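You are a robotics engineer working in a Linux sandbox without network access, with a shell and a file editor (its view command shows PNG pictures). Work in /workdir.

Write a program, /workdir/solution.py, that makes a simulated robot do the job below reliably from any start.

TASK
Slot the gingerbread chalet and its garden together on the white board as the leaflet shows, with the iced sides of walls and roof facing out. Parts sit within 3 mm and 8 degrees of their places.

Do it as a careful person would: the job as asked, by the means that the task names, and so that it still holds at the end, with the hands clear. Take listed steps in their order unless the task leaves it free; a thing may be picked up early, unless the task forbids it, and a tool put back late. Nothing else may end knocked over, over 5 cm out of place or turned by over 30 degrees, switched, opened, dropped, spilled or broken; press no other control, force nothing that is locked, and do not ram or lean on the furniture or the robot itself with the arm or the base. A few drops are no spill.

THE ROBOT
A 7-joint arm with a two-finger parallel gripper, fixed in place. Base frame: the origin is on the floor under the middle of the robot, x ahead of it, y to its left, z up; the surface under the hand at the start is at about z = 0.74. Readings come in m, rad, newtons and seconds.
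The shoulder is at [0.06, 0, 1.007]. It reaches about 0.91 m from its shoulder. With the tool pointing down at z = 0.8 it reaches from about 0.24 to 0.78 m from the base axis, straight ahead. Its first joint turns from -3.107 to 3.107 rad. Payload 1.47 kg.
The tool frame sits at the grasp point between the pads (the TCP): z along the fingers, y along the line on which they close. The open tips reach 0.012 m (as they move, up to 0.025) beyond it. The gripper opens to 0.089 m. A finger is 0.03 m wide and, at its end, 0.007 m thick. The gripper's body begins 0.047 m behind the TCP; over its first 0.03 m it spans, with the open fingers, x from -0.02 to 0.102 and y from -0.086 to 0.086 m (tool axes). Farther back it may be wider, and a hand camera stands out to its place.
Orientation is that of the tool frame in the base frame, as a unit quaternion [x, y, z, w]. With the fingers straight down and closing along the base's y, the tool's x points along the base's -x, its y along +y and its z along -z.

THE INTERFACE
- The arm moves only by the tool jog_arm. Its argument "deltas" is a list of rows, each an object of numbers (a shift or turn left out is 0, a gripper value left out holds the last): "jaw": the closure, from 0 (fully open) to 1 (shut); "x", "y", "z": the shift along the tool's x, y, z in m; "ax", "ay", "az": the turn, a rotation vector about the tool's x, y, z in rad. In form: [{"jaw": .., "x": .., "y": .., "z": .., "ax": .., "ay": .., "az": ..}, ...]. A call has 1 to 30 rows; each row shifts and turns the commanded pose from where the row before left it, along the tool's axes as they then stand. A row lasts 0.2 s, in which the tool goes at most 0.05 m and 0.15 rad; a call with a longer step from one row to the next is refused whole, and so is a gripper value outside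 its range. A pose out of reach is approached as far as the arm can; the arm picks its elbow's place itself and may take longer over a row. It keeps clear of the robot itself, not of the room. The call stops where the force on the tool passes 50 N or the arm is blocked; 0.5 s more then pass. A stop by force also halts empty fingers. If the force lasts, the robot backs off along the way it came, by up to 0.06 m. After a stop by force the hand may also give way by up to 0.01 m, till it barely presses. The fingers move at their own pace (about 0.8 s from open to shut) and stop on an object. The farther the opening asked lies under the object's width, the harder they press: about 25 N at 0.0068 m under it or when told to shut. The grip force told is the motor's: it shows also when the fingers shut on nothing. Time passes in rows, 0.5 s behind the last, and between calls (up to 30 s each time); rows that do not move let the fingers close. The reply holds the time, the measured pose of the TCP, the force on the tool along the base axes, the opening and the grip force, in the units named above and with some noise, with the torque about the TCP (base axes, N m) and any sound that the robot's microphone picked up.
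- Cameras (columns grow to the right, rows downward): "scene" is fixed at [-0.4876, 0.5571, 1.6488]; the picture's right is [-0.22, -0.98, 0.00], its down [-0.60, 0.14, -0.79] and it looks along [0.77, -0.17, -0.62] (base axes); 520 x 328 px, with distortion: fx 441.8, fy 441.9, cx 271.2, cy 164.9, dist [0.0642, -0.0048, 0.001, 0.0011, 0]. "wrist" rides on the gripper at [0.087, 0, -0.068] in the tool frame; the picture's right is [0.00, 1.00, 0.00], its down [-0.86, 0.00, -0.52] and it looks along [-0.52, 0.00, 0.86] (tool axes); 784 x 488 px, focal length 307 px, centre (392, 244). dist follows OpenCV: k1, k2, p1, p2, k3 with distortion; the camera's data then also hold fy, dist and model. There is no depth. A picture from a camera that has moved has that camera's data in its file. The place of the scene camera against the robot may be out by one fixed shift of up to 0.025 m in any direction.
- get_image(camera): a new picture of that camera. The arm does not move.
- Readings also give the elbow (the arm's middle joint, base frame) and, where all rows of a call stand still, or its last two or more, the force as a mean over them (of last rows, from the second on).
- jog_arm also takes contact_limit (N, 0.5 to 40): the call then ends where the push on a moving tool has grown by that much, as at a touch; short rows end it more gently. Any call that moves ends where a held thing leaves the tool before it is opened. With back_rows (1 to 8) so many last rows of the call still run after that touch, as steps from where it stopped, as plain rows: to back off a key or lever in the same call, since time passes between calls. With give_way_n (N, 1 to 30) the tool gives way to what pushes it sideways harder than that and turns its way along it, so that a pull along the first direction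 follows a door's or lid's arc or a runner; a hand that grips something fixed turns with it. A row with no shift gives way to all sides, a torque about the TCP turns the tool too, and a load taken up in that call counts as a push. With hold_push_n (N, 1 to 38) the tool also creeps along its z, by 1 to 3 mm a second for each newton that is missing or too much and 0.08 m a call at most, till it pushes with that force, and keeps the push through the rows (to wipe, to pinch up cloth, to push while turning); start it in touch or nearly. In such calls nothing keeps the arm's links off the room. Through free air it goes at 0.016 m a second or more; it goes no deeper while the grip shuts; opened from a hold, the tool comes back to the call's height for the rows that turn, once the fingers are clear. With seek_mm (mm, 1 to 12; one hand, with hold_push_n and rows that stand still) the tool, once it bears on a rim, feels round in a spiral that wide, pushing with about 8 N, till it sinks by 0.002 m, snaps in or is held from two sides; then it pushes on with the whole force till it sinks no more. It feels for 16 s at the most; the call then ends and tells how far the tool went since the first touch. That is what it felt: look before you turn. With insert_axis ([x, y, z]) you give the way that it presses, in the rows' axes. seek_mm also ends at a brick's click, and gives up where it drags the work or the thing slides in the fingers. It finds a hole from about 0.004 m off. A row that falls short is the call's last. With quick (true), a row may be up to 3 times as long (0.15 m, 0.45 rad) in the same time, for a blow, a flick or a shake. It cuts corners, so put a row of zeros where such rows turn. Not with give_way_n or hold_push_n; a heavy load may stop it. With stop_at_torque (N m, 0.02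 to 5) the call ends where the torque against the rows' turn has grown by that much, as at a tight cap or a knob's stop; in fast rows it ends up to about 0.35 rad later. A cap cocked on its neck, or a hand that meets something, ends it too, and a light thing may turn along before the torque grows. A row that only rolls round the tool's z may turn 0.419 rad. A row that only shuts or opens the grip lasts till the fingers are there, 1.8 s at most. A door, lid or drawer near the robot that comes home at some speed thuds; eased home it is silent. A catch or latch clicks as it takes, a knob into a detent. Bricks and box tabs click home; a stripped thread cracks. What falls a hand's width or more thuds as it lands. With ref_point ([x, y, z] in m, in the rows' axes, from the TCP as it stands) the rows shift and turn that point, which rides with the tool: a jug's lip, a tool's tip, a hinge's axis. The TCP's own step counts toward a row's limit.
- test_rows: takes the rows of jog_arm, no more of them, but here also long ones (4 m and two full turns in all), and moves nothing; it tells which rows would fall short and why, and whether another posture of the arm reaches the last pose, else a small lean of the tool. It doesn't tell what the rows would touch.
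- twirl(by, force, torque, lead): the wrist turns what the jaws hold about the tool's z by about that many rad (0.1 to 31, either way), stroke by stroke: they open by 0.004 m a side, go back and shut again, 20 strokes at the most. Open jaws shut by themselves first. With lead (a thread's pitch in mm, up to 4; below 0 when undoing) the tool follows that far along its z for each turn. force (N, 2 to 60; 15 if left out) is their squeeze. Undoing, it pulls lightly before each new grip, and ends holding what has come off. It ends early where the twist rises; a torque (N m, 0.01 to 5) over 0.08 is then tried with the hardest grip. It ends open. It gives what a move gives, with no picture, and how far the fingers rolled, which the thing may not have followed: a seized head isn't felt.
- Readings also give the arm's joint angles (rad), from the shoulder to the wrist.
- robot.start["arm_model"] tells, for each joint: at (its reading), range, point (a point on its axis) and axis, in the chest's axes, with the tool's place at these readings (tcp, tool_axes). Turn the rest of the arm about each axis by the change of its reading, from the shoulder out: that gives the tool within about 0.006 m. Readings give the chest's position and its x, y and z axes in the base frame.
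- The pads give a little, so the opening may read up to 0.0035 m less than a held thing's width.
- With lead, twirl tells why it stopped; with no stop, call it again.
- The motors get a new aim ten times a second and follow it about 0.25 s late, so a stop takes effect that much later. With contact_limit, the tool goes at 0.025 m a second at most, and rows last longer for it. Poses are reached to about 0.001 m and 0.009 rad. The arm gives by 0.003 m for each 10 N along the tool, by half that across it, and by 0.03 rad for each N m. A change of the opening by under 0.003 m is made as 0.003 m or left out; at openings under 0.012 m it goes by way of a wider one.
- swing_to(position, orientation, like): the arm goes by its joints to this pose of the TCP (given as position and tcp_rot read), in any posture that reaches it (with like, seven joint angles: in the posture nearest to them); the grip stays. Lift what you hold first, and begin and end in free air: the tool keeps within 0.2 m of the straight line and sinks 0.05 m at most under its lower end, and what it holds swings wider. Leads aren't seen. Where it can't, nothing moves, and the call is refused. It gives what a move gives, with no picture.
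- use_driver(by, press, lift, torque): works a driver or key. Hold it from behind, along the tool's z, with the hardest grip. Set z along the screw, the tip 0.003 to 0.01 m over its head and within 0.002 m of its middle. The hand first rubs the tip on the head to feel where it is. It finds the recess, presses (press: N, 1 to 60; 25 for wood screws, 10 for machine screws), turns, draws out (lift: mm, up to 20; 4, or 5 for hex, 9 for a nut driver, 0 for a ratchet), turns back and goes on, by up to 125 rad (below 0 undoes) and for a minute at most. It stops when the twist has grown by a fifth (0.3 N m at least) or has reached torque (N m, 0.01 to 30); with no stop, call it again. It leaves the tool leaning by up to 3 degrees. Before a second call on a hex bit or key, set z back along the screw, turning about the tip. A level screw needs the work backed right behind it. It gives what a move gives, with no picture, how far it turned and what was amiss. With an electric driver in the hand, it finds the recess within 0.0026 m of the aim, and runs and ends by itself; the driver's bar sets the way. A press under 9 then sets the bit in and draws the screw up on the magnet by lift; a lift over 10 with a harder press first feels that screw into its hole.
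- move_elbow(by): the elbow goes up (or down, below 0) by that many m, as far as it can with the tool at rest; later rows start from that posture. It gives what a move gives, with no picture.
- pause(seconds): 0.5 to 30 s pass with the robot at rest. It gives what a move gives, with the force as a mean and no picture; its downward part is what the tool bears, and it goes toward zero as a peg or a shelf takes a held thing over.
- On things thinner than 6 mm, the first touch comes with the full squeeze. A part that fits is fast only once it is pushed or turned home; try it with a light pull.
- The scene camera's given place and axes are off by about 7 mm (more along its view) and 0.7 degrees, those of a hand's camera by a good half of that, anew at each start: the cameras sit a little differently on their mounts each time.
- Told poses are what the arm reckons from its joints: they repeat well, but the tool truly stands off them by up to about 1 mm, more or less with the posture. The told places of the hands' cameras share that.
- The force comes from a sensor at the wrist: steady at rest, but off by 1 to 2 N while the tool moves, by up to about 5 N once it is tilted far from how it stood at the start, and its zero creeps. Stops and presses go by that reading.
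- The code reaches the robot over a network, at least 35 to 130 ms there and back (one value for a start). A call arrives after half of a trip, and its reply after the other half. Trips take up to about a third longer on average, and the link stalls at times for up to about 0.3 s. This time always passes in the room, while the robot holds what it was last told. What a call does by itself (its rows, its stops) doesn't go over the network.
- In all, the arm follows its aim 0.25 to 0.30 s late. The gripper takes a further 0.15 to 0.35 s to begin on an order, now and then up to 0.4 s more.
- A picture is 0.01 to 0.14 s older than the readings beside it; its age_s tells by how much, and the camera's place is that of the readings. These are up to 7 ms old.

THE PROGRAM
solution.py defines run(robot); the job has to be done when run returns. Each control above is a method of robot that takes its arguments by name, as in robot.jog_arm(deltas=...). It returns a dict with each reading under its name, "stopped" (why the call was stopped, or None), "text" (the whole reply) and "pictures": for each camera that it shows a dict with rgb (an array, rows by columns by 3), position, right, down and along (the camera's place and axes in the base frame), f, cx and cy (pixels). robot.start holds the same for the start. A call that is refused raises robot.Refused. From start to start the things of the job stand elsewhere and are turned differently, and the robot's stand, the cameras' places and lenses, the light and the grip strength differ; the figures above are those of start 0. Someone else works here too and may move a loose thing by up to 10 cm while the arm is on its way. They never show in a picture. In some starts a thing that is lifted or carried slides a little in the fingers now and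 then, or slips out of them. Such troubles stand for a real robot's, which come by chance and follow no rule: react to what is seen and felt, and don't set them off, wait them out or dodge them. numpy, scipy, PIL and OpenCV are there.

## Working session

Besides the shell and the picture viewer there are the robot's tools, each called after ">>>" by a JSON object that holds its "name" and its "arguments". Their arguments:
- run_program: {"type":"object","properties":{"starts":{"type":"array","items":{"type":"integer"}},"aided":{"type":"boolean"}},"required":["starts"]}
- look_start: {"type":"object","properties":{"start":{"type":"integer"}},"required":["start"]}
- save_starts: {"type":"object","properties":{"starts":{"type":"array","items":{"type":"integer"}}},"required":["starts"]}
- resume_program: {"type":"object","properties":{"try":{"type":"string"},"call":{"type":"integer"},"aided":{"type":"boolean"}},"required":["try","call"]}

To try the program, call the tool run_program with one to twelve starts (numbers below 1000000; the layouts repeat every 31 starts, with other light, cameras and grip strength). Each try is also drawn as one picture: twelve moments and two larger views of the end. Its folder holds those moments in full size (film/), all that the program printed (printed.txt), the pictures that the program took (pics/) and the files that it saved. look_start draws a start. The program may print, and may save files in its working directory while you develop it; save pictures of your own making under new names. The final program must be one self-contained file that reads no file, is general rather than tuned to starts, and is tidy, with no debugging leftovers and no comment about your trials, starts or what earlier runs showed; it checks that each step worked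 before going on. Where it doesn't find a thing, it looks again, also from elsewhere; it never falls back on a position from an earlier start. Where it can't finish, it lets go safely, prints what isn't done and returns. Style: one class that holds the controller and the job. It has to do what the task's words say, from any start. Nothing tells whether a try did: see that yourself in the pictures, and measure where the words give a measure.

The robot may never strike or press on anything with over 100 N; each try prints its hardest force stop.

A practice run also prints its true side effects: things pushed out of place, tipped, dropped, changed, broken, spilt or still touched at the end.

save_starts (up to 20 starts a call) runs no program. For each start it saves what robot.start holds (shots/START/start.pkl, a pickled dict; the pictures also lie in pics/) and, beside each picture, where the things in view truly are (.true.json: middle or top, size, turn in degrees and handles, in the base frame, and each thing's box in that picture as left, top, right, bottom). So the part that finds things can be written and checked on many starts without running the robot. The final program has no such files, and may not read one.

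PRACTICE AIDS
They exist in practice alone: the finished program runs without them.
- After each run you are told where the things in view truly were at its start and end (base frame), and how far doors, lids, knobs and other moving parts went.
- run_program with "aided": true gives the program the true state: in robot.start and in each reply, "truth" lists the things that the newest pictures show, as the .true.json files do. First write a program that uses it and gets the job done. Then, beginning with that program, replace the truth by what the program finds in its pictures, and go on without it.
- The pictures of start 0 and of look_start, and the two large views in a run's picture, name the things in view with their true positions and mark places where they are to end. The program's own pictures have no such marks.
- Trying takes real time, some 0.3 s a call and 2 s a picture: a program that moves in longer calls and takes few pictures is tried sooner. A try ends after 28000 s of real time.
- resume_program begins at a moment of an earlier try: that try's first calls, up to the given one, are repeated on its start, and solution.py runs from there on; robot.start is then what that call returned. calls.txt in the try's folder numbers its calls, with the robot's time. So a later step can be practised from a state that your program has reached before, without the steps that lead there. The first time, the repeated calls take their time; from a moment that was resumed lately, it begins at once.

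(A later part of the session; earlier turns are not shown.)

```bash
cd /workdir && cat src/20_look.py
```

```text
    # ------------------------------------------------------------------ seeing

    @staticmethod
    def told_camera(picture):
        u, _, v = np.linalg.svd(np.c_[picture["right"], picture["down"], picture["along"]])
        return pose(picture["position"], u @ v)

    def look(self):
        reply = self.robot.get_image(camera="wrist")
        self.truth = reply.get('truth')  #DEV
        picture = reply["pictures"]["wrist"]
        self.note_tool(self.told_camera(picture) @ inv(self.mount))
        view = make_view(picture, self.tool @ self.mount @ self.mount_error, self.tool, self.opening)
        if self.white is None:
            self.white = white_of(view)
        self.shots = getattr(self, 'shots', 0) + 1  #DEV
        __import__('pickle').dump(dict(rgb=view.rgb, f=view.f, cx=view.centre[0], cy=view.centre[1], camera=view.camera, tool=self.tool, opening=self.opening, white=self.white, truth=self.truth, things=[(t.kind, t.pose, t is self.held, t.base and t.base.kind) for t in self.things]), open(f'view{self.shots:03d}.pkl', 'wb'))  #DEV
        self.log('view', self.shots)  #DEV
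        return read_colours(view, self.white)

    def look_at(self, point, distance, turn, tilt):
        """A view of the point from that far; tilt 0 keeps the tool upright, more tilt looks further outward."""
        while True:
            R = downward(azimuth(point) + turn) @ rot(0, tilt, 0)
            goal = within_reach(pose(point - distance * R @ self.mount[:3, 2] - R @ self.mount[:3, 3], R))
            if tilt < 0.15 or cramp(goal) < 0.3:
                break
            tilt -= 0.1
        self.mind_posture()
        self.travel(goal, roughly=True)
        return self.look()

    def close_views(self, point):
        """Views of a place from all four sides, as far as the arm gets there."""
        return [self.look_at(point, 0.27, turn, tilt)
                for turn, tilt in ((PI / 2, 0.05), (PI, 0.0), (PI, 1.0), (1.5 * PI, 0.05))]

    def group(self, thing):
        """The thing with all that is slotted together with it; the rack or board comes last."""
        root = thing.base or thing
        return [t for t in self.things if t.base is root] + [root]

    def lost_house(self):
        """The board and what is built on it, as long as they are missing."""
        return next((group for group in self.missing if group[-1] is self.board), [])

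    def wanted(self):
        """The missing groups; no part is looked for while the house is missing."""
        return [self.lost_house()] if self.lost_house() else list(self.missing)

    def shift(self, things, change):
        for thing in things:
            thing.pose = change @ thing.pose

    def board_sightings(self):
        """Rough places of the board, from the fixed camera and then from a sweep of the wrist camera."""
        for az in (None, -1.0, -0.3, 0.4, 1.1, 1.8):
            if az is None:
                picture = self.robot.get_image(camera="scene")["pictures"]["scene"]
                view = make_view(picture, self.told_camera(picture))
            else:
                view = self.look_at(polar(az, 0.45, self.table), 0.45, PI, 0.45)
            for score, frame in detect([resting("board")], [read_colours(view, white_of(view))],
                                       polar(0, 0, self.table), 0.75, [], 4, 0.01)[:2]:
                if score > LEAST_MERIT["board"]:
                    yield np.r_[frame[:2, 3], self.table]

    def find_board(self):
        """Looks at the board from above and tells its front from its back by the slots."""
        layout = [resting("board")]
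        for place in self.board_sightings():
            for distance, turn in ((0.30, PI), (0.36, PI / 2)):
                self.white = None
                view = self.look_at(place, distance, turn, 0.2)
                for score, frame in detect(layout, [view], place, 0.15, [], 3, 0.01)[:1]:
                    ways = [frame @ layout[0].pose @ pose(R=rot(0, 0, yaw)) for yaw in (0, PI)]
                    self.log('board', score, [round(slot_darkness(M, view), 2) for M in ways])  #DEV
                    if score > LEAST_MERIT["board"]:
                        self.board = thing_of("board", max(ways, key=lambda M: slot_darkness(M, view)))
                        self.things = [self.board]
                        return view
        raise Trouble("the board is not in sight")

    def calibrate(self, views):
        """Finds how the camera really sits on the hand from the views that show the board."""
        sightings = []
        for view in views:
            fit = fit_edges([self.board], self.board.pose, [view], [0.012] * 3 + [0.02] * 3,
                            [0.02, 0.014, 0.007, 0.003, MM])
            fit = fit_edges(moved([self.board], fit.change), fit.frame, [view], [0.02] * 3 + [0.05] * 3, [MM, MM])
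            fit.seen = inv(view.camera) @ fit.frame
            if fit.count > 120 and fit.support > 0.6:
                sightings.append((view.camera, fit))
        if len(sightings) < 4:
            raise Trouble("too few views show the board")
        error, board, misfit = hand_eye(sightings, self.board.pose)
        self.log('calibrated', untwist(error) * 1000, misfit)  #DEV
        if np.median(misfit) > 2.5:
            raise Trouble("the views of the board disagree")
        self.mount_error = self.mount_error @ error
        for view in views:
            view.camera = view.camera @ error
        self.board.pose = board
        self.table = board[2, 3] - 16.5 * MM

    def survey(self):
        """Calibrates the camera and finds all the parts."""
        views = [self.find_board()]
        centre = self.board.pose[:3, 3]
        az = azimuth(centre)
        for point, distance, turn, tilt in ((centre, 0.24, 1.5 * PI, 0.0),
                                            (polar(az - 0.4, 0.52, self.table), 0.38, 1.5 * PI, 0.45),
                                            (polar(az - 0.75, 0.50, self.table), 0.38, PI, 0.55),
                                            (centre, 0.24, PI / 2, 0.45),
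                                            (polar(az + 0.35, 0.52, self.table), 0.38, PI / 2, 0.45),
                                            (polar(az + 0.65, 0.48, self.table), 0.38, PI, 0.55),
                                            (polar(az - 0.1, 0.60, self.table), 0.38, PI, 0.7)):
            views.append(self.look_at(point, distance, turn, tilt))
        self.calibrate(views)
        self.missing = [new_group(kind) for kind in KIT]
        self.search(views, centre, 0.65, first=True)
        self.sweep()
        self.read_icing(self.things, views)
        self.surveyed = True
        for t in self.things: self.log(t.kind, middle(t), self.versus(t))  #DEV

    def candidates(self, group, views, centre, radius):
        """Where the views suggest that a missing group is: (merit, its things), the best first."""
        kind, found = group[-1].kind, []
        rise = 3 * MM if kind in SMALL else 0.0
        keep = 4 if len(group) > 1 else 14 if radius > 0.2 else 6
        for layout in layouts(group):
            for score, frame in detect(layout, views, np.r_[centre[:2], self.table + rise], radius, self.things,
                                       keep, 1.5 * MM + 1.5 * rise):
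                things = moved(layout, frame)
                if not any(t.kind == kind and norm(middle(t) - middle(things[-1])) < 0.028 for t in self.things):
                    found.append((score / LEAST_MERIT[kind], things))
        return sorted(found, key=lambda entry: -entry[0])

    def adopt(self, group, things):
        """Counts a missing group as found where these things were seen."""
        self.shift(group, things[-1].pose @ inv(group[-1].pose))
        self.things += group
        self.missing = without(self.missing, [group])

    def free_slots(self, kind):
        """The racks, each with its slots in which a part of this kind could be stood."""
        for rack in (t for t in self.things if t.kind == ("fir_rack" if kind in FIRS else "wall_rack")):
            slots = PARKING if kind in SMALL else [seat(*at) for part, *at in RACKS[rack.kind] if part == kind]
            yield rack, [s for s in slots if all(norm(t.seat[:3, 3] - s[:3, 3]) > 0.03 for t in self.group(rack)[:-1])]

    def find_part(self, part, views, place, radius):
        """How sure the views are of a missing part near a place, and the part there; it may have slid into a slot."""
        bases = [*self.free_slots(part.kind), (self.board, self.open_seats(part.kind))] if self.surveyed else []
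        slots = [(base, s @ pose([along * MM, 0, 0])) for base, seats in bases for s in seats
                 for along in (range(-20, 21, 4) if part.kind in SMALL and base is not self.board else [0])
                 if norm(level(apply(base.pose, s[:3, 3]) - place)) < radius + 0.03]
        score, things = detect_loose(part.kind, views, place, radius, self.things, [base.pose @ s for base, s in slots])
        part.base, part.seat = None, None
        if score > 1:
            part.face_down = part.kind == "plank" and not icing_on(things[0], 1, views, self.things)[1]
            self.log('  face down', part.face_down, getattr(icing_on, 'last', 0))  #DEV
            for base, s in slots:
                off = inv(base.pose @ s) @ things[0].pose
                if base is not self.board and norm(off[:3, 3]) < 3 * MM and off[2, 2] > 0.99:
                    part.base, part.seat = base, s @ off
                elif norm(off[:3, 3]) < 2.2 * MM and off[2, 2] > 0.997 and not part.face_down:
                    part.base, part.seat = base, s
        return score, things

    def confirm(self, group, place, radius):
        """Looks closely about a place, and again at what shows there off the middle; True if the group is found."""
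        root = group[-1]
        for last in (False, True):
            place = np.r_[place[:2], self.table]
            points = cloud(self.things + self.lost_house())
            top = points[norm(level(points - place)) < 0.05, 2].max(initial=self.table)
            views = self.close_views(place + UP * max(0.02, top - self.table - 0.04))
            if root.kind in HANDLING:
                score, things = self.find_part(root, views, place, radius)
            else:
                score, things = (self.candidates(group, views, place, radius) + [(0.0, None)])[0]
            self.log('  confirm', root.kind, score, things and middle(things[-1]), things and things[-1].pose[2, :3], things and self.versus(things[-1]), root.base and root.base.kind)  #DEV
            centred = last or score < 0.4 or norm(level(middle(things[-1]) - place)) < 0.04
            if score > 1 and (centred or root.kind not in SMALL):
                self.adopt(group, things)
                self.read_icing([root], views)
                return True
            if centred:
                return False
            place, radius = middle(things[-1]), 0.04

    def search(self, views, centre, radius, first=False):
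        """Searches the views for the missing things; all but clear first sightings of big things get a closer look."""
        for group in self.wanted():
            kind, tried = group[-1].kind, []
            for score, things in self.candidates(group, views, centre, radius):
                place = middle(things[-1])
                if score < 0.35 or len(tried) >= (3 if first else 1):
                    break
                if any(norm(place - other) < 0.04 for other in tried):
                    continue
                self.log('search', kind, score, place)  #DEV
                tried.append(place)
                if first and score > 1.25 and kind not in SMALL:
                    self.adopt(group, things)
                    break
                if self.confirm(group, place, 0.06):
                    break

    def sweep(self):
        """Looks over the whole table, piece by piece, and then all round the house, as long as something is missing."""
        az = azimuth(self.board.pose[:3, 3])
        for offset, (radius, tilt) in itertools.product((-0.4, 0.1, -0.9, 0.6, 1.1, -1.4), ((0.7, 0.9), (0.36, 0.3))):
            if self.missing:
                point = polar(np.clip(az + offset, -1.7, 1.7), radius, self.table)
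                self.search([self.look_at(point, 0.33, PI + side, tilt) for side in (-0.4, 0.4)], point, 0.3)
        for x, y in ((0, -0.07), (0.1, 0.025), (0, 0.12), (-0.1, 0.025)):
            for group in self.wanted():
                self.confirm(group, apply(self.board.pose, [x, y, 0]), 0.12)

    def read_icing(self, parts, views):
        """Turns each wall and gable in the rack, as it is known, so that its iced face is on its -y side."""
        unread = [t for t in parts if t.kind in ICED and t.base is not self.board]
        for aside in (None, 0.09, -0.09):
            if aside is not None and unread:
                rack = (unread[0].base or unread[0]).pose
                turn = (np.arctan2(rack[1, 1], rack[0, 1]) - azimuth(rack[:3, 3]) - PI / 2) % PI + PI / 2
                views = [self.look_at(apply(rack, [aside, 0, 0.02]), 0.3, turn, -0.15)]
            for part in list(unread):
                side = iced_side(part, views, without(self.things, [part]))
                self.log('icing', part.kind, side, [(icing_on(part, s, views, without(self.things, [part]))[0], round(float(getattr(icing_on, 'last', 0)), 1)) for s in (-1, 1)])  #DEV
                if side:
                    part.pose = part.pose @ pose(R=rot(0, 0, PI * (side > 0)))
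                    unread = without(unread, [part])

    def track(self, thing, views):
        """Refines where a thing is, with its group; False if the views don't show it near there.

        In the hand's shadow colours fade, and edges alone have to do.  The house has play in its slots,
        so where it does not fit as one with the board, the board alone decides."""
        group = self.group(thing)
        root = group[-1]
        kind, frame = root.kind, pose(middle(root), rot(0, 0, np.arctan2(root.pose[1, 0], root.pose[0, 0])))
        rise = 0.2 * MM if kind in SMALL else 0.7 * MM
        attempts = [(group, 5 * MM, 0.08), ([root], 5 * MM, 0.15)] if root is self.board else []
        for fitted, reach, margin in attempts + [(group, 5 * MM, 0.0), (group, 14 * MM, 0.1)]:
            others = without(self.things, fitted)
            fit = fit_edges(fitted, frame, views, [reach / 2, reach / 2, rise, 0.003, 0.003, 6 * reach],
                            [reach, reach / 2, 2 * MM, MM], others)
            if kind in LEAST_SUPPORT:
                there = fit.count > 60 and fit.support > LEAST_SUPPORT[kind] + margin
            else:
                shown = [discounting(view, others) for view in views]
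                coloured = merit(moved(group, fit.change), shown, others, fit) > 0.4 * LEAST_MERIT[kind]
                there = fit.support > (0.6 if coloured else 0.73) + margin
            self.log('track', kind, untwist(inv(frame) @ fit.frame) * 1000, fit.count, fit.crosswise, fit.support, there and ends_agree(kind, fit))  #DEV
            if there and ends_agree(kind, fit):
                self.shift(group, fit.change)
                return True
        return False

    def relocate(self, thing):
        """Counts a thing that is no longer where it was as missing and looks for it."""
        group = self.group(thing)
        self.things = without(self.things, group)
        group = next((lost for lost in self.missing if lost[-1] is group[-1]), group)
        self.missing = without(self.missing, [group]) + [group]
        if not self.confirm(group, middle(group[-1]), 0.15):
            self.sweep()
        if self.lost_house():
            raise Lost("board")

    def measure_grip(self, view, first, touched):
        """Refines how the held part sits in the fingers: it may have slid down, or turned where it touched something.

        A flat part shows only edge on, where a turn looks like a slide; no turn is looked for then."""
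        part, others = self.held, without(self.things, [self.held])
        hanging = rot(0, np.arctan2(-self.tool[2, 0], -self.tool[2, 2]), 0)
        frame = self.tool @ pose(UP * (tip_length(self.opening) - 0.008), hanging)
        roll = 0.04 if part.kind == "toadstool" else 0.006
        pitch = 0.04 if part.kind in SMALL and touched else 0.004 if part.kind in FIRS else 0.015
        turns = (0, -0.1, 0.1) if touched and part.kind not in ICED + FIRS else (0,)

        def fit(z, turn, spread):
            start = frame @ twist([0, 0, z, 0, turn, 0])
            model = thing_of(part.kind, start @ inv(frame) @ self.tool @ self.grip)
            found = fit_edges([model], start, [view], spread, [2 * MM, MM, MM], others)
            slide = np.abs(untwist(inv(frame) @ found.frame)) @ [20, 0, 10, 0, 0, 0]
            found.pose, found.score, found.slide = found.change @ model.pose, found.support + found.crosswise, slide
            return found

        best = fit(0, 0, [0.6 * MM, 0.7 * MM, 0.4 * MM, roll, pitch, 0.008] if first
                   else [0.2 * MM, 0.3 * MM, MM, roll, pitch, 0.004])
        self.log('grip', untwist(inv(frame) @ best.frame) * 1000, best.count, best.support, best.crosswise, best.swell * 1000)  #DEV
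        if best.score < 1.55:
            loosely = [0.6 * MM, 0.7 * MM, 3 * MM, roll, 0.05 if len(turns) > 1 else pitch, 0.008]
            slid = max((fit(z * MM, turn, loosely) for z in range(-8, 21, 4) for turn in turns),
                       key=lambda f: f.score - f.slide)
            self.log('  slid?', untwist(inv(frame) @ slid.frame) * 1000, slid.support, slid.crosswise, slid.swell * 1000, slid.score - slid.slide > best.score + 0.2)  #DEV
            if slid.score - slid.slide > best.score + 0.2:
                best = slid
        if not ends_agree(part.kind, best):
            raise Trouble(f"the {part.kind} is not held as it should be")
        part.pose, self.grip = best.pose, inv(self.tool) @ best.pose

    def measure_seat(self, view, kind, base, place):
        """Where a seat of the board or rack is, going by the parts that carry a part of this kind."""
        if not self.track(base, [view]):
            raise Astray(base)
        frame = base.pose @ place
        carriers = [t for t in self.things if t.base is base and t.kind == HANDLING[kind].carrier
                    and norm(t.pose[:3, 3] - frame[:3, 3]) < 0.11]
        if not carriers:
            return frame
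        fit = fit_edges(carriers, frame, [view], [0.5 * MM] * 3 + [0.004] * 3, [1.5 * MM, MM],
                        without(self.things, carriers))
        self.log('anchor', untwist(inv(frame) @ fit.frame) * 1000, fit.count, fit.support)  #DEV
        return fit.frame

    def sits(self, part, frame, views, support, allowance):
        """Whether the views show a part down in its seat at this frame."""
        way, others = HANDLING[part.kind], without(self.things, [part])
        starts = [lifted(frame, height) for height in np.arange(0, max(way.guided, way.short) + 5 * MM, 3 * MM)]
        fits = [fit_edges([thing_of(part.kind, M)], M, views, [MM, MM, 2 * MM, 0.03, 0.03, 0.015],
                          [3 * MM, 2 * MM, MM], others) for M in starts]
        fit = max(fits, key=lambda f: f.support - 10 * abs((inv(frame) @ f.frame)[2, 3]))
        self.log('  misfit', part.kind, untwist(inv(frame) @ fit.frame) * 1000, fit.count, [round(float(f.support), 2) for f in fits], self.versus(thing_of(part.kind, frame)))  #DEV
        off = untwist(inv(frame) @ fit.frame)
        return (fit.support > support and ends_agree(part.kind, fit)
                and off[2] < allowance and norm(off[3:5]) < allowance / 0.045)
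```

```bash
cd /workdir && cat t74.py; cat resume.sh e19.py e20.py; cat t70.py | head -30; cat lg.sh; sed -n 1,140p src/07_kit.py
```

```text
exec(open('/workdir/dev.py').read())
import re
def cases(run):
    last=None;L=open(f'/workdir/runs/{run}/log.txt').read().split('\n')
    for i,l in enumerate(L):
        m=re.match(r'\S+ view (\d+)',l)
        if m: last=int(m.group(1))
        if 'misfit plank' in l and 'share' not in L[i-1]: yield last,l
for run in ['046_start335','047_start335']+[r.split('/')[-1] for r in sorted(glob.glob('runs/039_start*'))]:
    out=[]
    for k,l in cases(run):
        d,v,th=load(run,k)
        p=min((t for t in th if t.kind=='plank'),key=lambda t:norm((inv(t.pose)@d['tool'])[:2,3])+1-abs(t.pose[:3,2]@d['tool'][:3,2]));fr=p.pose;o=without(th,[p])
        F=lambda M:fit_edges([thing_of('plank',M)],M,[v],[MM,MM,2*MM,.03,.03,.015],[3*MM,2*MM,MM],o)
        a=max((F(lifted(fr,h*MM)) for h in (0,3,6,9)),key=lambda f:f.support-10*abs((inv(fr)@f.frame)[2,3]))
        c=[F(fr@twist([0,0,5*MM,s*.43*np.sign(fr[2,1]),0,0])) for s in (1,-1)]
        out.append(f"t{l.split('tilt ')[1].split()[0]} {a.support:.2f}/z{(inv(fr)@a.frame)[2,3]*1000:.1f}/x{a.crosswise:.2f} c{c[0].support:.2f}/x{c[0].crosswise:.2f} {c[1].support:.2f}")
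    print(run[-3:],' | '.join(out))
#!/bin/bash
# ./resume.sh RUN T [epilogue.py] : solution.py = src + state of that run's checkpoint at time T; prints the call number
cd /workdir
python3 - "$@" <<'PY'
import sys,glob,base64,zlib,pickle
run,T=sys.argv[1],float(sys.argv[2])
d=f'runs/{run}'
f=min(glob.glob(d+'/state*.pkl'),key=lambda f:abs(float(f.split('state')[1][:-4])-T));t=float(f.split('state')[1][:-4])
st=pickle.load(open(f,'rb'))
for th in st['things']+[x for g in st['missing'] for x in g]+[x for x in [st['origin']] if x]: th.shape=None
blob=base64.b64encode(zlib.compress(pickle.dumps(st))).decode()
calls=[l.split() for l in open(d+'/calls.txt')]
calls=[c for c in calls if c[0].isdigit()]
k=min(range(len(calls)),key=lambda i:abs(float(calls[i][1])-t))
while k+1<len(calls) and calls[k+1][3]=='get_image' and 0: k+=1
src=''.join(open(x).read() for x in sorted(glob.glob('src/*.py')))
src+=f'''

def restored(robot):
    import pickle,zlib,base64
    b=ChaletBuilder.__new__(ChaletBuilder);b.__dict__.update(pickle.loads(zlib.decompress(base64.b64decode("{blob}"))));b.robot=robot
    for t in b.things+[x for g in b.missing for x in g]: t.shape=SHAPES[t.kind]
    b.__dict__.setdefault('doubt',1e-6);b.__dict__.setdefault('vacant',[]);b.__dict__.setdefault('blocked',[])
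    b.rest();b.aim=b.tool.copy()
    return b
def run(robot):
    restored(robot).assemble()
'''
if len(sys.argv)>3: src+=open(sys.argv[3]).read()
open('solution.py','w').write(src)
print(d,f,'call',calls[k])
PY

def run(robot):
    b=restored(robot)
    p=min((t for t in b.things if t.kind=='plank'),key=lambda t:norm(middle(t)-[.248,.384,.839]))
    try: b.secure(p);print('secured')
    except Trouble as e: print(e)
    b.back_off();print([t.kind for t in b.inspect()])

def run(robot):
    b=restored(robot)
    p=[t for t in b.things if t.kind=='plank' and t.base is None][0]
    place=b.open_seats('plank')[0];fr=b.board.pose@place
    short=b.plan_onward(p).short
    h=(inv(fr)@b.tool)[2,3]-tip_length(.0307)-.0015
    b.origin=thing_of('plank',p.pose);p.pose=lifted(fr,h);b.grip=squared(inv(b.tool)@p.pose,'plank');b.held,b.held_width=p,.0307
    try: b.place(Record(base=b.board,seat=place,turn=np.eye(4),short=short));print('secured')
    except Trouble as e: print(e)
from t69 import *
check({334:"377 357 -46|w363 408 777 -135|g365 345 802 -46|w427 342 777 44|g425 404 802 134|p377 394 834 135|p434 335 819 -45|p415 356 834 135|p356 414 819 -45|b396 375 845 134|r400 245 783 -46|h400 245 788 -136|r265 384 783 -46|h266 384 788 -136|c396 375 862 44|t351 282 766 0",
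336:"396 257 -129|w444 277 777 141|g448 215 802 51|w386 206 777 -39|g383 268 802 -129|p450 285 819 -129|p380 198 819 -129|p398 221 834 -129|p432 262 834 51|b415 241 845 51|r410 372 783 51|h410 371 788 -39|r287 221 783 -129|h287 221 788 -39|c415 241 862 141|t317 275 766 0",
337:"401 -59 -92|w425 -106 777 -2|g385 -59 802 -92|w428 -14 777 178|g469 -61 802 88|p428 -33 834 88|p427 -87 834 -92|p425 -116 819 88|p429 -5 819 88|b427 -60 845 -92|r342 40 783 88|h342 40 788 -2|r336 -154 783 88|h336 -154 788 179|c427 -61 862 -91|t329 -93 766 0",
338:"427 68 -94|w455 113 777 176|g410 70 802 -94|w449 21 777 -4|g494 64 802 86|p447 12 819 86|p454 94 834 -94|p450 40 834 -94|p456 123 819 86|b452 68 845 -94|r358 -24 783 -94|h372 169 788 176|r371 169 783 -94|h358 -25 788 176|c453 68 862 177|t352 38 766 0",
339:"447 77 -89|w472 123 777 -179|g431 77 802 -89|w473 31 777 1|g515 78 802 91|p474 50 834 91|p472 133 819 -89|p473 104 834 -89|p474 22 819 91|b473 77 845 -89|r387 -21 783 -89|h383 174 788 1|r384 174 783 -89|h386 -21 788 -179|c474 77 862 -89|t376 40 766 0",
340:"477 297 -45|w527 282 777 44|g464 286 802 -46|w462 348 777 -136|g524 344 802 134|p476 334 834 -46|p533 275 819 134|p456 355 819 134|p513 296 834 134|b495 315 845 -46|r501 184 783 -45|h501 184 788 -135|r365 322 783 -46|h365 322 788 -136|c496 315 862 134|t451 221 766 0",
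342:"450 -80 -89|w476 -125 777 1|g433 -79 802 -89|g518 -78 802 91|p475 -52 834 -89|p475 -23 819 91|p476 -106 834 91|p476 -134 819 -89|b476 -79 845 -89|r390 -178 783 -89|h386 16 788 -179|r386 16 783 -89|h390 -178 788 1|c476 -79 862 -89|t378 -117 766 0",
343:"433 282 32|w382 279 777 -58|g398 339 802 -148|w459 328 777 122|g443 268 802 32|p444 318 834 -148|p373 274 819 32|p398 289 834 32|p468 333 819 -148|b420 304 845 -148|r385 178 783 33|h385 177 788 123|r549 281 783 -148|h549 282 788 122|c420 303 862 122|t502 240 766 0",
344:"350 401 -44|w335 451 777 -134|g338 389 802 -44|w401 387 777 46|g397 449 802 136|p348 438 834 -44|p407 380 819 -44|p387 400 834 -44|p328 458 819 -44|b368 419 845 136|r377 288 783 -44|h377 288 788 -135|r238 424 783 -44|h237 424 788 -134|c369 419 862 -134|t325 325 766 0",
347:"282 417 -46|w269 468 777 -137|g270 406 802 -46|w332 401 777 43|g330 463 802 134|p262 475 819 -46|p319 415 834 134|p282 454 834 134|p339 394 819 -46|b300 435 845 134|r304 304 783 -47|h303 303 788 -137|r171 444 783 -47|h171 445 788 -137|c300 435 862 -46|t254 341 766 0",
351:"394 306 -43|w445 294 777 47|g382 295 802 -43|w377 356 777 -133|g439 356 802 137|p431 308 834 -43|p452 288 819 -43|p391 344 834 -43|p370 363 819 -43|b411 326 845 -43|r281 327 783 137|h281 327 788 -133|r424 195 783 -42|h424 195 788 -132|c411 326 862 137|t372 229 766 0"})
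#!/bin/bash
# lg.sh RUN T0 T1 [pattern]
f=/workdir/runs/$1/log.txt
awk -v a=$2 -v b=$3 '$1>=a && $1<=b' $f | grep -E "${4:-.}" | sed -E 's/np\.float64//g; s/ +/ /g; s/\[ /[/g' | cut -c1-${W:-150}


def handling(carrier, width, pinch, height, depths, spins, entry, guided, slides=(0,), short=0.0):
    """How a part is gripped and fitted, from millimetres.

    The fingers close to pinch under its width, reach one of the depths below the given height and may
    slide along it.  It looks the same in so many spins.  It meets its carrier at entry above its seat,
    stands by itself from guided above it on, and may be let go short of it if the fingers have no room."""
    return Record(carrier=carrier, width=width * MM, pinch=pinch * MM, point=UP * height * MM,
                  depths=np.array(depths) * MM, spins=spins, entry=entry * MM, guided=guided * MM,
                  slides=np.array(slides) * MM, short=short * MM)


HANDLING = dict(wall=handling("board", 8, 0.8, 52, (22, 13), 2, 9, 4.5),
                gable=handling("wall", 8, 0.8, 92, (33, 27), 2, 52, 20),
                plank=handling("gable", 30.7, 2.0, 8, (6.5,), 2, 9, 4.5, (0, -8, 8, -16, 16), 7),
                beam=handling("gable", 18, 1.9, 13, (6,), 2, 9, 4.5, (0, -8, 8, -16, 16), 3),
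                chimney=handling("beam", 21, 1.6, 27, (14, 9), 4, 9, 4.5, (0, -8, 8)),
                red_fir=handling("board", 6, 1.3, 64, (35, 28), 2, 9, 4.5),
                white_fir=handling("red_fir", 6, 1.3, 64, (13,), 2, 64, 25, short=16),
                toadstool=handling("board", 26, 1.8, 21.5, (11,), 24, 9, 4.5, (0, -8, 8)))
SMALL = dict(chimney=np.radians(86), toadstool=np.radians(73))
ICED, LONG, FIRS = ("wall", "gable"), ("plank", "beam"), ("red_fir", "white_fir")
FIR_RESTS = [(PI / 2, 0, 0), (0, 0, 0), (0, np.radians(105.6), 0)]
RESTS = {"plank": [(0, 0, 0)], "beam": [(0, 0, 0)], "white_fir": FIR_RESTS, "red_fir": FIR_RESTS + [(0, 0.464, 0)],
         **{kind: [(0, 0, 0), (0, tilt, 0), (PI, 0, 0)] for kind, tilt in SMALL.items()}}
LEANS = np.radians([0, 15, -15, 29, -29, 48, -48, 4, -4, 8, -8, 21, -21, 38, -38])
CELL, BRANCHES, ROOF = 2 * MM, 39 * MM, 50 * MM
TURNING = np.radians(55)
DOTS = np.array([(-21, 0, 5), (21, 0, 5)]) * MM
HOLES = dict(plank=[-GABLE_Y, GABLE_Y], beam=[0.0])
PAD_CORNER = np.array([-13, 0, 23.2]) * MM
KIT = ["wall_rack", "fir_rack", "plank", "plank", "plank", "plank", "beam", "chimney", "toadstool"]
LEAST_MERIT = dict(board=0.27, wall_rack=0.33, fir_rack=0.33, wall=0.2, gable=0.2, plank=0.2, beam=0.4, chimney=0.3,
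                   red_fir=0.3, white_fir=0.3, toadstool=0.3)
LEAST_SUPPORT = dict(board=0.58, wall_rack=0.6, fir_rack=0.82)
LEAST_CROSSWISE = dict(plank=0.55, beam=0.55, wall_rack=0.4, fir_rack=0.35)


def seat(x, y, z, yaw=0.0, slope=0.0):
    return pose(np.array([x, y, z]) * MM, rot(0, slope, 0) @ rot(0, 0, yaw))


STEPS = [("side walls", "wall", [seat(s * WALL_X, HOUSE_Y, 0, s * PI / 2) for s in (-1, 1)]),
         ("gables", "gable", [seat(0, HOUSE_Y - GABLE_Y, 0), seat(0, HOUSE_Y + GABLE_Y, 0, PI)]),
         *[(f"{row} roof planks", "plank", [seat(s * x, HOUSE_Y, z, PI / 2, s * PITCH) for s in (-1, 1)])
           for row, (x, z) in zip(("lower", "upper"), PEGS)],
         ("ridge beam", "beam", [seat(0, HOUSE_Y, RIDGE_Z, PI / 2)]),
         ("chimney", "chimney", [seat(0, HOUSE_Y, RIDGE_Z + 13)]),
         ("red-dotted fir halves", "red_fir", [seat(s * 97, -62, 0) for s in (-1, 1)]),
         ("white-dotted fir halves", "white_fir", [seat(s * 97, -62, 0, PI / 2) for s in (-1, 1)]),
         ("toadstool", "toadstool", [seat(36, -72, 0)])]
PARKING = [seat(0, y, 0) for y in (-67.5, 22.5, 67.5)]
NUDGES = np.array([(0, 0, 0), (1, 0, 0), (-1, 0, 0), (0, 0.9, 0), (0, -0.9, 0), (0, 0, 1), (0, 0, -1), (2, 0, 0),
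                   (-2, 0, 0)]) * [MM, MM, 0.011]


def middle(thing):
    return apply(thing.pose, thing.shape.middle)


def cloud(things):
    return np.vstack([apply(t.pose, t.shape.points) for t in things] + [np.zeros((0, 3))])


def same(one, other):
    """Whether two sightings are of one thing."""
    return one.kind == other.kind and norm(middle(one) - middle(other)) < 7 * MM


def ends_agree(kind, fit):
    """Whether the edges across a long thing fit too; those along it would do so wherever it had slid lengthwise."""
    return fit.crosswise >= LEAST_CROSSWISE.get(kind, 0.0)


def lifted(M, height):
    """The pose moved along its own z."""
    return M @ pose(UP * height)


def spins(kind):
    count = HANDLING[kind].spins
    return [rot(0, 0, 2 * PI * k / count) for k in range(count)]


def new_group(kind):
    """A thing with all that it holds at the outset; the thing itself comes last."""
    root = thing_of(kind, np.eye(4))
    return [thing_of(part, seat(*at), root, seat(*at)) for part, *at in RACKS.get(kind, [])] + [root]


def layouts(group):
    """The ways in which a group may be met on the table, each a list of things in a level frame."""
    root = group[-1]
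    return [moved(group, resting(root.kind, rot(turn)).pose @ inv(root.pose))
            for turn in RESTS.get(root.kind, [(0, 0, 0)])[:2]]


def beyond(outline, point):
    """How far a point lies outside an outline, seen from above; below zero inside it."""
    return -cv2.pointPolygonTest(outline, (float(point[0]), float(point[1])), True)


def outline_gap(thing, points):
    """How near the points come to the thing, seen from above."""
    outline = cv2.convexHull(cloud([thing])[:, :2].astype(np.float32))
    near = points[norm(level(points - middle(thing))) < thing.shape.radius + 0.05][::3]
    return min((beyond(outline, point) for point in near), default=0.05)


def slot_darkness(board, view):
    """How much darker than their surroundings the board's slots look at this pose."""
    slots = np.array([(s * x, y + dy, -1) for s in (-1, 1) for x, y, reach in ((WALL_X, HOUSE_Y, 18), (97, -62, 0))
                      for dy in (-reach, 0, reach)]) * MM
    shade = [np.log(pixels(view.smooth, project(view, apply(board, slots + offset))[0], 1) + 5)
             for offset in ([0, 0, 0], [0.016, 0.008, 0])]
    return np.mean(shade[1] - shade[0])


def icing_on(part, side, views, others):
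    """On how many samples a face of a wall, gable or plank is seen, and whether it is piped with icing."""
    u, v = (w.ravel() for w in np.meshgrid(np.arange(-30, 30.1, 1.5), np.arange(-13.5, 13.6, 1.3)))
    if part.kind == "plank":
        points, normal, contrast = np.c_[u, v, np.full(u.size, 8.3)], UP, 2.5
    else:
        points, normal, contrast = np.c_[u, np.full(u.size, side * 4.3), 30 + 1.15 * v], np.array([0, side, 0]), 1.8
    points, best = apply(part.pose, points * MM), (0, False)
    for view in views:
        facing = unit(view.camera[:3, 3] - points) @ part.pose[:3, :3] @ normal > 0.25
        shown = facing & in_sight(view, points, [part] + others)
        if shown.sum() > best[0]:
            blue = pixels(view.smooth, project(view, points[shown])[0], 2) + 8
            best = (int(shown.sum()), np.percentile(blue, 93) > contrast * np.percentile(blue, 25))
            icing_on.last = np.percentile(blue, 93) / np.percentile(blue, 25)  #DEV
    return best


def iced_side(part, views, others):
    """The side of a wall's or gable's y on which its icing is, or 0 if the views don't tell."""
    (count, iced), side = max((icing_on(part, side, views, others), side) for side in (-1, 1))
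```

```bash
cd /workdir && cat src/10_motion.py; cat t69.py
```

```text
SHOULDER = np.array([0.06, 0.0, 1.007])
TABLE_GUESS = 0.74
STRAIGHT = 0.645
ROOM = 4.5 * MM
SLANT = 0.06
SCATTER = 0.4 * MM


def azimuth(p):
    return np.arctan2(p[1] - SHOULDER[1], p[0] - SHOULDER[0])


def radius_of(p):
    return norm(level(p - SHOULDER))


def polar(az, radius, z):
    return np.array([SHOULDER[0] + radius * np.cos(az), SHOULDER[1] + radius * np.sin(az), z])


def lean_and_heading(R):
    """Splits tool axes into a lean (rotation vector) and the heading of the upright tool."""
    axis = np.array([R[1, 2], -R[0, 2], 0.0])
    lean = unit(axis) * np.arctan2(norm(axis), -R[2, 2])
    x = rot(-lean) @ R[:3, 0]
    return lean, np.arctan2(-x[1], -x[0])


def winding(M):
    """The heading counted from the outward direction; the last joint is centred at pi."""
    return (lean_and_heading(M)[1] - azimuth(M[:3, 3])) % (2 * PI)


def stretch(M):
    """Distance from the shoulder to the wrist at this tool pose; the arm is straight at 0.65."""
    flange = M[:3, 3] - 0.247 * M[:3, 2] - SHOULDER
    along = flange @ M[:3, 2]
    return np.hypot(along, norm(flange - along * M[:3, 2]) - 0.076)


def within_reach(M):
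    """The pose, drawn toward the robot as far as the arm needs."""
    while stretch(M) > STRAIGHT - 5 * MM and radius_of(M[:3, 3]) > 0.3:
        M = shifted(M, -2 * MM * unit(level(M[:3, 3] - SHOULDER)))
    return M


def cramp(M):
    """Above zero where the wrist comes too near the robot's body, or so near to straight that it may turn over."""
    flange = M[:3, 3] - 0.247 * M[:3, 2] - SHOULDER
    tilt = np.arctan2(M[:3, 2] @ unit(level(flange)), -M[2, 2])
    out, up = norm(level(flange)) - 0.076 * np.cos(tilt), flange[2] - 0.076 * np.sin(tilt)
    span = np.hypot(out, up)
    bend = 1.35 + np.arctan2(up, out) - np.arccos(np.clip((span + 0.0347 / span) / 0.7024, -1, 1)) - tilt
    nearest = min(radius_of(p) for p in apply(M, [(0, 0, -0.25), (0.1, 0, -0.07)]))
    return max((0.22 - nearest) / 0.05, (0.3 - bend) / 0.15)


def strain(M):
    """How awkward a tool pose is for the arm; infinite if it is out of reach."""
    if stretch(M) > STRAIGHT:
        return np.inf
    return sum(max(0.0, x) ** 2 for x in ((stretch(M) - 0.61) / 0.025, (abs(winding(M) - PI) - 2.0) / 0.55, cramp(M)))


def trespass(M, area):
    """A cost for a hand that sticks out of the area that is known to be clear."""
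    corners = apply(M, list(itertools.product((-0.04, 0.11), (-0.06, 0.06), (-0.06,))))
    return (max(0.0, *(beyond(area, corner) - 0.04 for corner in corners)) / 0.05) ** 2


def repetition(M, blocked):
    """A cost for a grip that is much like one on the way to which the hand met something."""
    return sum(5 * (M[:3, 1] @ other[:3, 1]) ** 8 for other in blocked if norm(M[:3, 3] - other[:3, 3]) < 0.025)


def cheapest(plans):
    return min(filter(None, plans), key=lambda plan: plan.cost, default=None)


class Trouble(Exception):
    """A step did not work out."""


class Lost(Trouble):
    """A thing does not show anywhere."""

    def __init__(self, kind):
        super().__init__(f"no {kind} is in sight")


class Astray(Trouble):
    """A thing is not where it was."""

    def __init__(self, thing):
        super().__init__(f"the {thing.kind} is not where it was")
        self.thing = thing


class ChaletBuilder:
    def __init__(self, robot):
        self.robot, self.arm = robot, robot.start["arm_model"]
        self.things, self.board, self.missing, self.vacant, self.blocked = [], None, [], [], []
        self.held = self.held_width = self.grip = self.origin = None
        self.note(robot.start)
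        self.aim, self.doubt = self.tool.copy(), SCATTER ** 2
        self.mount = inv(self.tool) @ self.told_camera(robot.start["pictures"]["wrist"])
        self.mount_error = np.eye(4)
        self.table = TABLE_GUESS
        self.white, self.surveyed = None, False

    # ------------------------------------------------------------------ moving

    def note(self, reply):
        self.reply = reply
        self.note_tool(pose(reply["position"], Rotation.from_quat(reply["tcp_rot"]).as_matrix()))
        self.opening, self.squeeze = reply["opening"], reply["finger_force"]
        self.force = np.array(reply.get("mean force", reply["ft_force"]))
        self.joints = np.array(reply["joint angles"])

    def note_tool(self, M):
        self.tool = M
        if self.held is not None:
            self.held.pose = M @ self.grip

    def rows(self, path, step, turn):
        """Rows that lead from the commanded pose through the poses of the path, and where each ends."""
        rows, ends, at = [], [], self.aim
        for goal in path:
            shift, spin = goal[:3, 3] - at[:3, 3], rotvec(inv(at) @ goal)
            count = max(1, int(np.ceil(max(norm(shift) / step, norm(spin) / turn) - 1e-6)))
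            for _ in range(count):
                rows.append(dict(zip(("x", "y", "z", "ax", "ay", "az"),
                                     map(float, np.r_[shift @ at[:3, :3], spin] / count))))
                at = pose(at[:3, 3] + shift / count, at[:3, :3] @ rot(spin / count))
                ends.append(at)
        return rows, ends

    def move(self, *path, step=0.04, turn=0.14, limit=None, settle=0):
        """Follows the path; False if a touch, a lost part or the arm's reach ended it early."""
        rows, ends = self.rows(path, step, turn)
        length = sum(norm([r["x"], r["y"], r["z"]]) + 0.2 * norm([r["ax"], r["ay"], r["az"]]) for r in rows)
        rows += [{}] * settle
        options = {} if limit is None else dict(contact_limit=float(limit))
        for first in range(0, len(rows), 30):
            self.note(self.robot.jog_arm(deltas=rows[first:first + 30], **options))
            if self.reply["stopped"] or "out of reach" in self.reply["text"]:
                self.log('EARLY', self.reply["stopped"], [l for l in self.reply["text"].split('\n') if 'reach' in l], self.joints, self.opening * 1000, self.squeeze)  #DEV
                self.aim, self.doubt = self.tool.copy(), MM ** 2
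                return False
        self.follow(ends[-1], length)
        return True

    def follow(self, aim, length):
        """Keeps the reckoned command true: it drifts on long ways, while each landing only scatters about it."""
        self.doubt += 4e-6 * length
        gain = self.doubt / (self.doubt + SCATTER ** 2)
        self.aim, self.doubt = aim @ twist(gain * untwist(inv(aim) @ self.tool)), self.doubt * (1 - gain)

    def set_jaw(self, opening):
        self.note(self.robot.jog_arm(deltas=[dict(jaw=float(np.clip(1 - opening / FULL, 0, 1)))]))

    def rest(self):
        self.note(self.robot.pause(seconds=0.5))

    def creep(self, goal, way, limit, leeway=0.0, free=None):
        """Goes along the way to the goal in short steps until the push passes the limit; returns what is left.

        At a slanting touch it steps aside, within the leeway, instead of going on.  If it begins in touch,
        it is told the force that the free hand reads."""
        def left(M):
            return (goal[:3, 3] - M[:3, 3]) @ way

        self.rest()
        free, asides, first = self.force if free is None else free, 0, goal[:3, 3]
        for _ in range(2 * int(left(self.tool) / MM) + 12):
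            if norm(self.force - free) > 0.4:
                self.rest()
            load = self.force - free
            push = -load @ way
            side = load + push * way
            self.log('  creep', left(self.tool) * 1000, (goal[:3, 3] - self.tool[:3, 3] - left(self.tool) * way) * 1000, load, self.squeeze, 'm' * ('mean force' in self.reply))  #DEV
            if norm(load) < 0.4:
                free = free + 0.2 * load
            if left(self.tool) < 0.3 * MM:
                break
            aside = shifted(goal, 0.45 * MM * unit(side))
            if asides < 3 and norm(side) > max(0.45, 0.25 * push) and norm(aside[:3, 3] - first) < leeway:
                goal, step, asides = aside, 0.0, asides + 1
            elif push > limit:
                break
            else:
                step, asides = 0.9 * MM, 0
            if not self.move(shifted(goal, way * (step - left(self.aim)))):
                break
        return left(self.tool)

    def hang(self, M):
        """How far the hand and what it holds reach below the TCP at this pose."""
        points = [hand_corners(M, self.opening)]
        if self.held is not None:
            points.append(apply(M @ self.grip, self.held.shape.points))
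        return M[2, 3] - np.vstack(points)[:, 2].min()

    def safe_height(self, goal):
        """The height at which the hand can go from here to the goal over everything on the table."""
        top = cloud(without(self.things + self.lost_house(), [self.held]))[:, 2].max(initial=self.table + 0.105)
        return top + 0.025 + max(self.hang(self.aim), self.hang(goal))

    def route(self, goal, height):
        """Up and round the robot to above the goal; the last joint never passes its stop."""
        start = self.aim
        (lean0, _), (lean1, _) = lean_and_heading(start), lean_and_heading(goal)
        turn0, turn1 = winding(start), winding(goal)
        if abs(self.joints[6]) > PI / 2:
            turn0 = PI - self.joints[6] + wrap(turn0 - PI + self.joints[6])
        a, b = (np.array([azimuth(M[:3, 3]), radius_of(M[:3, 3]), max(M[2, 3], height), turn, *lean])
                for M, turn, lean in ((start, turn0, lean0), (goal, turn1, lean1)))
        d = b - a
        count = int(np.ceil(max(np.hypot(d[0] * max(a[1], b[1]), norm(d[1:3])) / 0.039,
                                (abs(d[0] + d[3]) + norm(d[4:])) / 0.135, 1)))
        return [within_reach(pose(polar(*s[:3]), rot(s[4:]) @ downward(s[0] + s[3])))
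                for s in a + np.linspace(0, 1, count + 1)[:, None] * d]

    def travel(self, goal, roughly=False):
        """Goes over everything to above the goal, by way of the plain posture if the arm's joints run out."""
        for fresh_posture in (False, True):
            if fresh_posture:
                self.take_posture()
            if self.move(*self.route(goal, self.safe_height(goal)), settle=2):
                return
            if self.reply["stopped"]:
                self.check_hold()
                raise Trouble("the arm was stopped on its way")
        if not roughly:
            raise Trouble("the arm does not get there")

    def descend(self, goal, part=None):
        """Goes to a pose that should be free, stopping at a touch, which casts doubt on the place of the part."""
        if self.move(goal, step=0.01, limit=4, settle=1):
            return
        if part is None:
            self.check_hold()
            raise Trouble("something is in the way")
        self.blocked.append(goal)
        part.base, part.seat = None, None
        raise Astray(part)

    def tool_at(self, joints):
        """The tool's pose at these joint angles."""
        M = pose(self.reply["chest position"])
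        for point, axis, turn in zip(self.arm["point"], self.arm["axis"], joints - self.arm["at"]):
            M = M @ pose(point, rot(turn * np.array(axis))) @ pose(-np.array(point))
        return M @ pose(self.arm["tcp"], np.transpose(self.arm["tool_axes"]))

    def take_posture(self):
        """Swings the arm, a little at a time and with the hand kept high, to its plain posture with the elbow up."""
        self.move(within_reach(shifted(self.aim, UP * max(0.0, self.table + 0.33 - self.aim[2, 3]))))
        plain = np.array([azimuth(self.tool[:3, 3]), -0.2, 0.0, 1.96, 0.0, 1.39, 0.0])
        shares = np.linspace(0, 1, int(np.abs(plain - self.joints).max() / 0.5) + 2)[1:, None]
        paths = [self.joints + shares * (plain - self.joints) - np.sin(PI * shares) * np.eye(7)[1] * back
                 for back in (0.0, 0.2, 0.4, 0.6)]
        for joints in max(paths, key=lambda path: min(self.table + 0.26, *(self.tool_at(q)[2, 3] for q in path))):
            goal = self.tool_at(joints)
            with contextlib.suppress(self.robot.Refused):
                self.note(self.robot.swing_to(position=goal[:3, 3].tolist(), like=joints.tolist(),
                                              orientation=Rotation.from_matrix(goal[:3, :3]).as_quat().tolist()))
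            self.log('  swung', joints, self.joints, self.tool[:3, 3])  #DEV
        self.aim, self.doubt = self.tool.copy(), MM ** 2
        self.log('POSTURE', self.joints)  #DEV

    def mind_posture(self):
        """Goes back to the plain posture if the elbow or the wrist has wandered far from it."""
        if abs(wrap(self.joints[0] - azimuth(self.tool[:3, 3]))) > 1.0 or self.joints[5] < 0:
            self.take_posture()

    def log(self, *a):  #DEV
        with open('log.txt', 'a') as f:  #DEV
            print(self.reply['t'], *[np.round(x, 2) if isinstance(x, (np.ndarray, float)) else x for x in a], file=f)  #DEV

    def versus(self, thing):  #DEV
        names = dict(wall='side wall', gable='gable', plank='plank', beam='beam', red_fir='red-dot', white_fir='white-dot', chimney='chimney', toadstool='toadstool', board='board')  #DEV
        true = [t for t in self.truth or [] if names.get(thing.kind, '?') in t['name']]  #DEV
        if not true: return '?'  #DEV
        t = min(true, key=lambda t: norm(middle(thing) - t['centre']))  #DEV
        return f"err {np.round((middle(thing) - t['centre']) * 1000, 1)} tilt {t['tilt']} yaw {t['yaw']}"  #DEV
exec(open('/workdir/dev.py').read())
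E={322:"376 241 135|w326 256 777 -135|g388 253 802 135|g329 194 802 -45|p319 262 819 135|p398 184 819 135|p339 242 834 -45|p378 204 834 135|b359 224 845 135|r489 216 783 -45|h489 215 788 45|r352 353 783 -45|h352 353 788 -135|c359 225 862 -45|t402 317 766 0",
323:"337 373 -43|w321 423 777 -133|g325 361 802 -43|w388 360 777 47|g383 422 802 137|p313 429 819 137|p374 373 834 -43|p334 410 834 -43|p395 354 819 -43|b355 392 845 -43|r365 261 783 -43|h224 395 788 -134|r224 395 783 -43|h365 261 788 47|c355 392 862 47|t314 296 766 0",
324:"443 76 -89|w467 123 777 -179|g426 76 802 -89|w469 31 777 1|g510 78 802 91|p469 50 834 91|p468 133 819 91|p470 21 819 -89|p468 104 834 91|b469 77 845 -89|r378 172 783 91|h378 171 788 -179|r383 -23 783 91|h383 -22 788 -179|c469 76 862 -178|t371 38 766 0",
325:"298 339 -146|w350 344 777 124|g288 354 802 -146|w274 293 777 -56|g335 284 802 34|p334 333 834 -146|p289 304 834 -146|p358 350 819 -146|p266 288 819 -146|b312 319 845 -146|r183 336 783 -146|h343 444 788 -56|r343 444 783 -146|h183 336 788 -56|c312 320 862 34|t228 378 766 0",
326:"415 302 -143|w466 309 777 127|g455 248 802 37|w392 254 777 -53|g404 315 802 -143|p451 298 834 37|p474 314 819 -143|p408 266 834 37|p385 248 819 -143|b429 281 845 -143|r300 293 783 -143|h300 293 788 -53|r455 410 783 -143|h456 410 788 -53|c429 281 862 -143|t342 338 766 0",
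327:"329 428 -45|w315 478 777 -135|g318 416 802 -45|w380 413 777 45|g377 475 802 135|p328 465 834 -45|p387 406 819 -45|p367 427 834 -45|p308 485 819 135|b348 446 845 135|r354 315 783 -45|h353 315 788 -135|r216 453 783 -45|h216 453 788 -135|c348 446 862 -45|t303 351 766 0",
328:"325 299 -52|w316 351 777 -142|g311 289 802 -52|w373 278 777 38|g378 341 802 128|p328 337 834 -52|p310 359 819 128|p379 271 819 128|p361 294 834 -52|b345 316 845 -52|r335 184 783 -52|h216 338 788 -142|r217 337 783 -52|h335 184 788 38|c345 316 862 38|t290 226 766 0",
329:"230 402 -42|w212 451 777 -132|g218 389 802 -42|w281 390 777 48|g274 452 802 138|p266 403 834 -42|p287 383 819 138|p204 457 819 138|p226 439 834 138|b246 420 845 -42|r261 290 783 -42|h116 420 788 -132|r116 420 783 -42|h261 290 788 -132|c246 420 862 -42|t208 324 766 0",
330:"334 342 -43|w318 391 777 -133|g323 329 802 -43|w385 328 777 47|g380 390 802 137|p371 342 834 -43|p311 397 819 -43|p392 322 819 137|p332 378 834 -43|b352 360 845 -43|r362 230 783 -43|h221 363 788 -134|r221 363 783 -43|h363 230 788 46|c352 360 862 137|t311 265 766 0",
331:"386 -80 -99|w404 -130 777 -9|g369 -78 802 -99|w418 -39 777 171|g452 -91 802 81|p407 -111 834 81|p415 -58 834 -99|p403 -139 819 -99|p419 -29 819 81|b412 -84 845 81|r340 25 783 81|h340 25 788 171|r310 -166 783 81|h310 -166 788 -9|c412 -84 862 -9|t310 -105 766 0",
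332:"423 63 -89|w447 110 777 -178|g406 63 802 -89|w449 18 777 2|g490 65 802 91|p449 9 819 -89|p448 37 834 -89|p446 120 819 91|p447 91 834 -89|b448 64 845 91|r362 -35 783 -89|h358 158 788 -179|r358 159 783 -89|h362 -35 788 -179|c448 64 862 1|t351 26 766 0",
333:"461 373 -46|w511 358 777 44|g509 420 802 134|w447 424 777 -136|g448 362 802 -46|p498 372 834 134|p460 411 834 134|p517 351 819 134|p440 431 819 134|b479 391 845 134|r483 260 783 -46|h483 259 788 -136|r349 399 783 -46|h349 399 788 -136|c480 391 862 -46|t434 297 766 0"}
K=dict(w='wall',g='gable',p='plank',b='beam',r='red_fir',h='white_fir',c='chimney',t='toadstool');SY=dict(w=360,g=360,p=180,b=180,r=180,h=180,c=90,t=1)
def check(E):
  for n,s in E.items():
    s=s.split('|');x,y,a=map(float,s[0].split());B=pose([x*MM,y*MM,.756],rot(0,0,np.radians(a)));out=[]
    for e in s[1:]:
        k=K[e[0]];*c,yaw=map(float,e[1:].split());yaw+=90*(k in LONG)
        d,M=min(((norm(apply(B@m,SHAPES[k].middle)*1000-c),B@m) for _,kk,ms in STEPS if kk==k for m in ms),key=lambda z:z[0])
        t=(yaw-np.degrees(np.arctan2(M[1,0],M[0,0]))+SY[e[0]]/2)%SY[e[0]]-SY[e[0]]/2;out.append((round(d,1),round(abs(t)),k))
    print(n,len(out),'parts; worst mm',float(max(out)[0]),"deg",max(o[1] for o in out))
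if __name__=='__main__': check(E)
```

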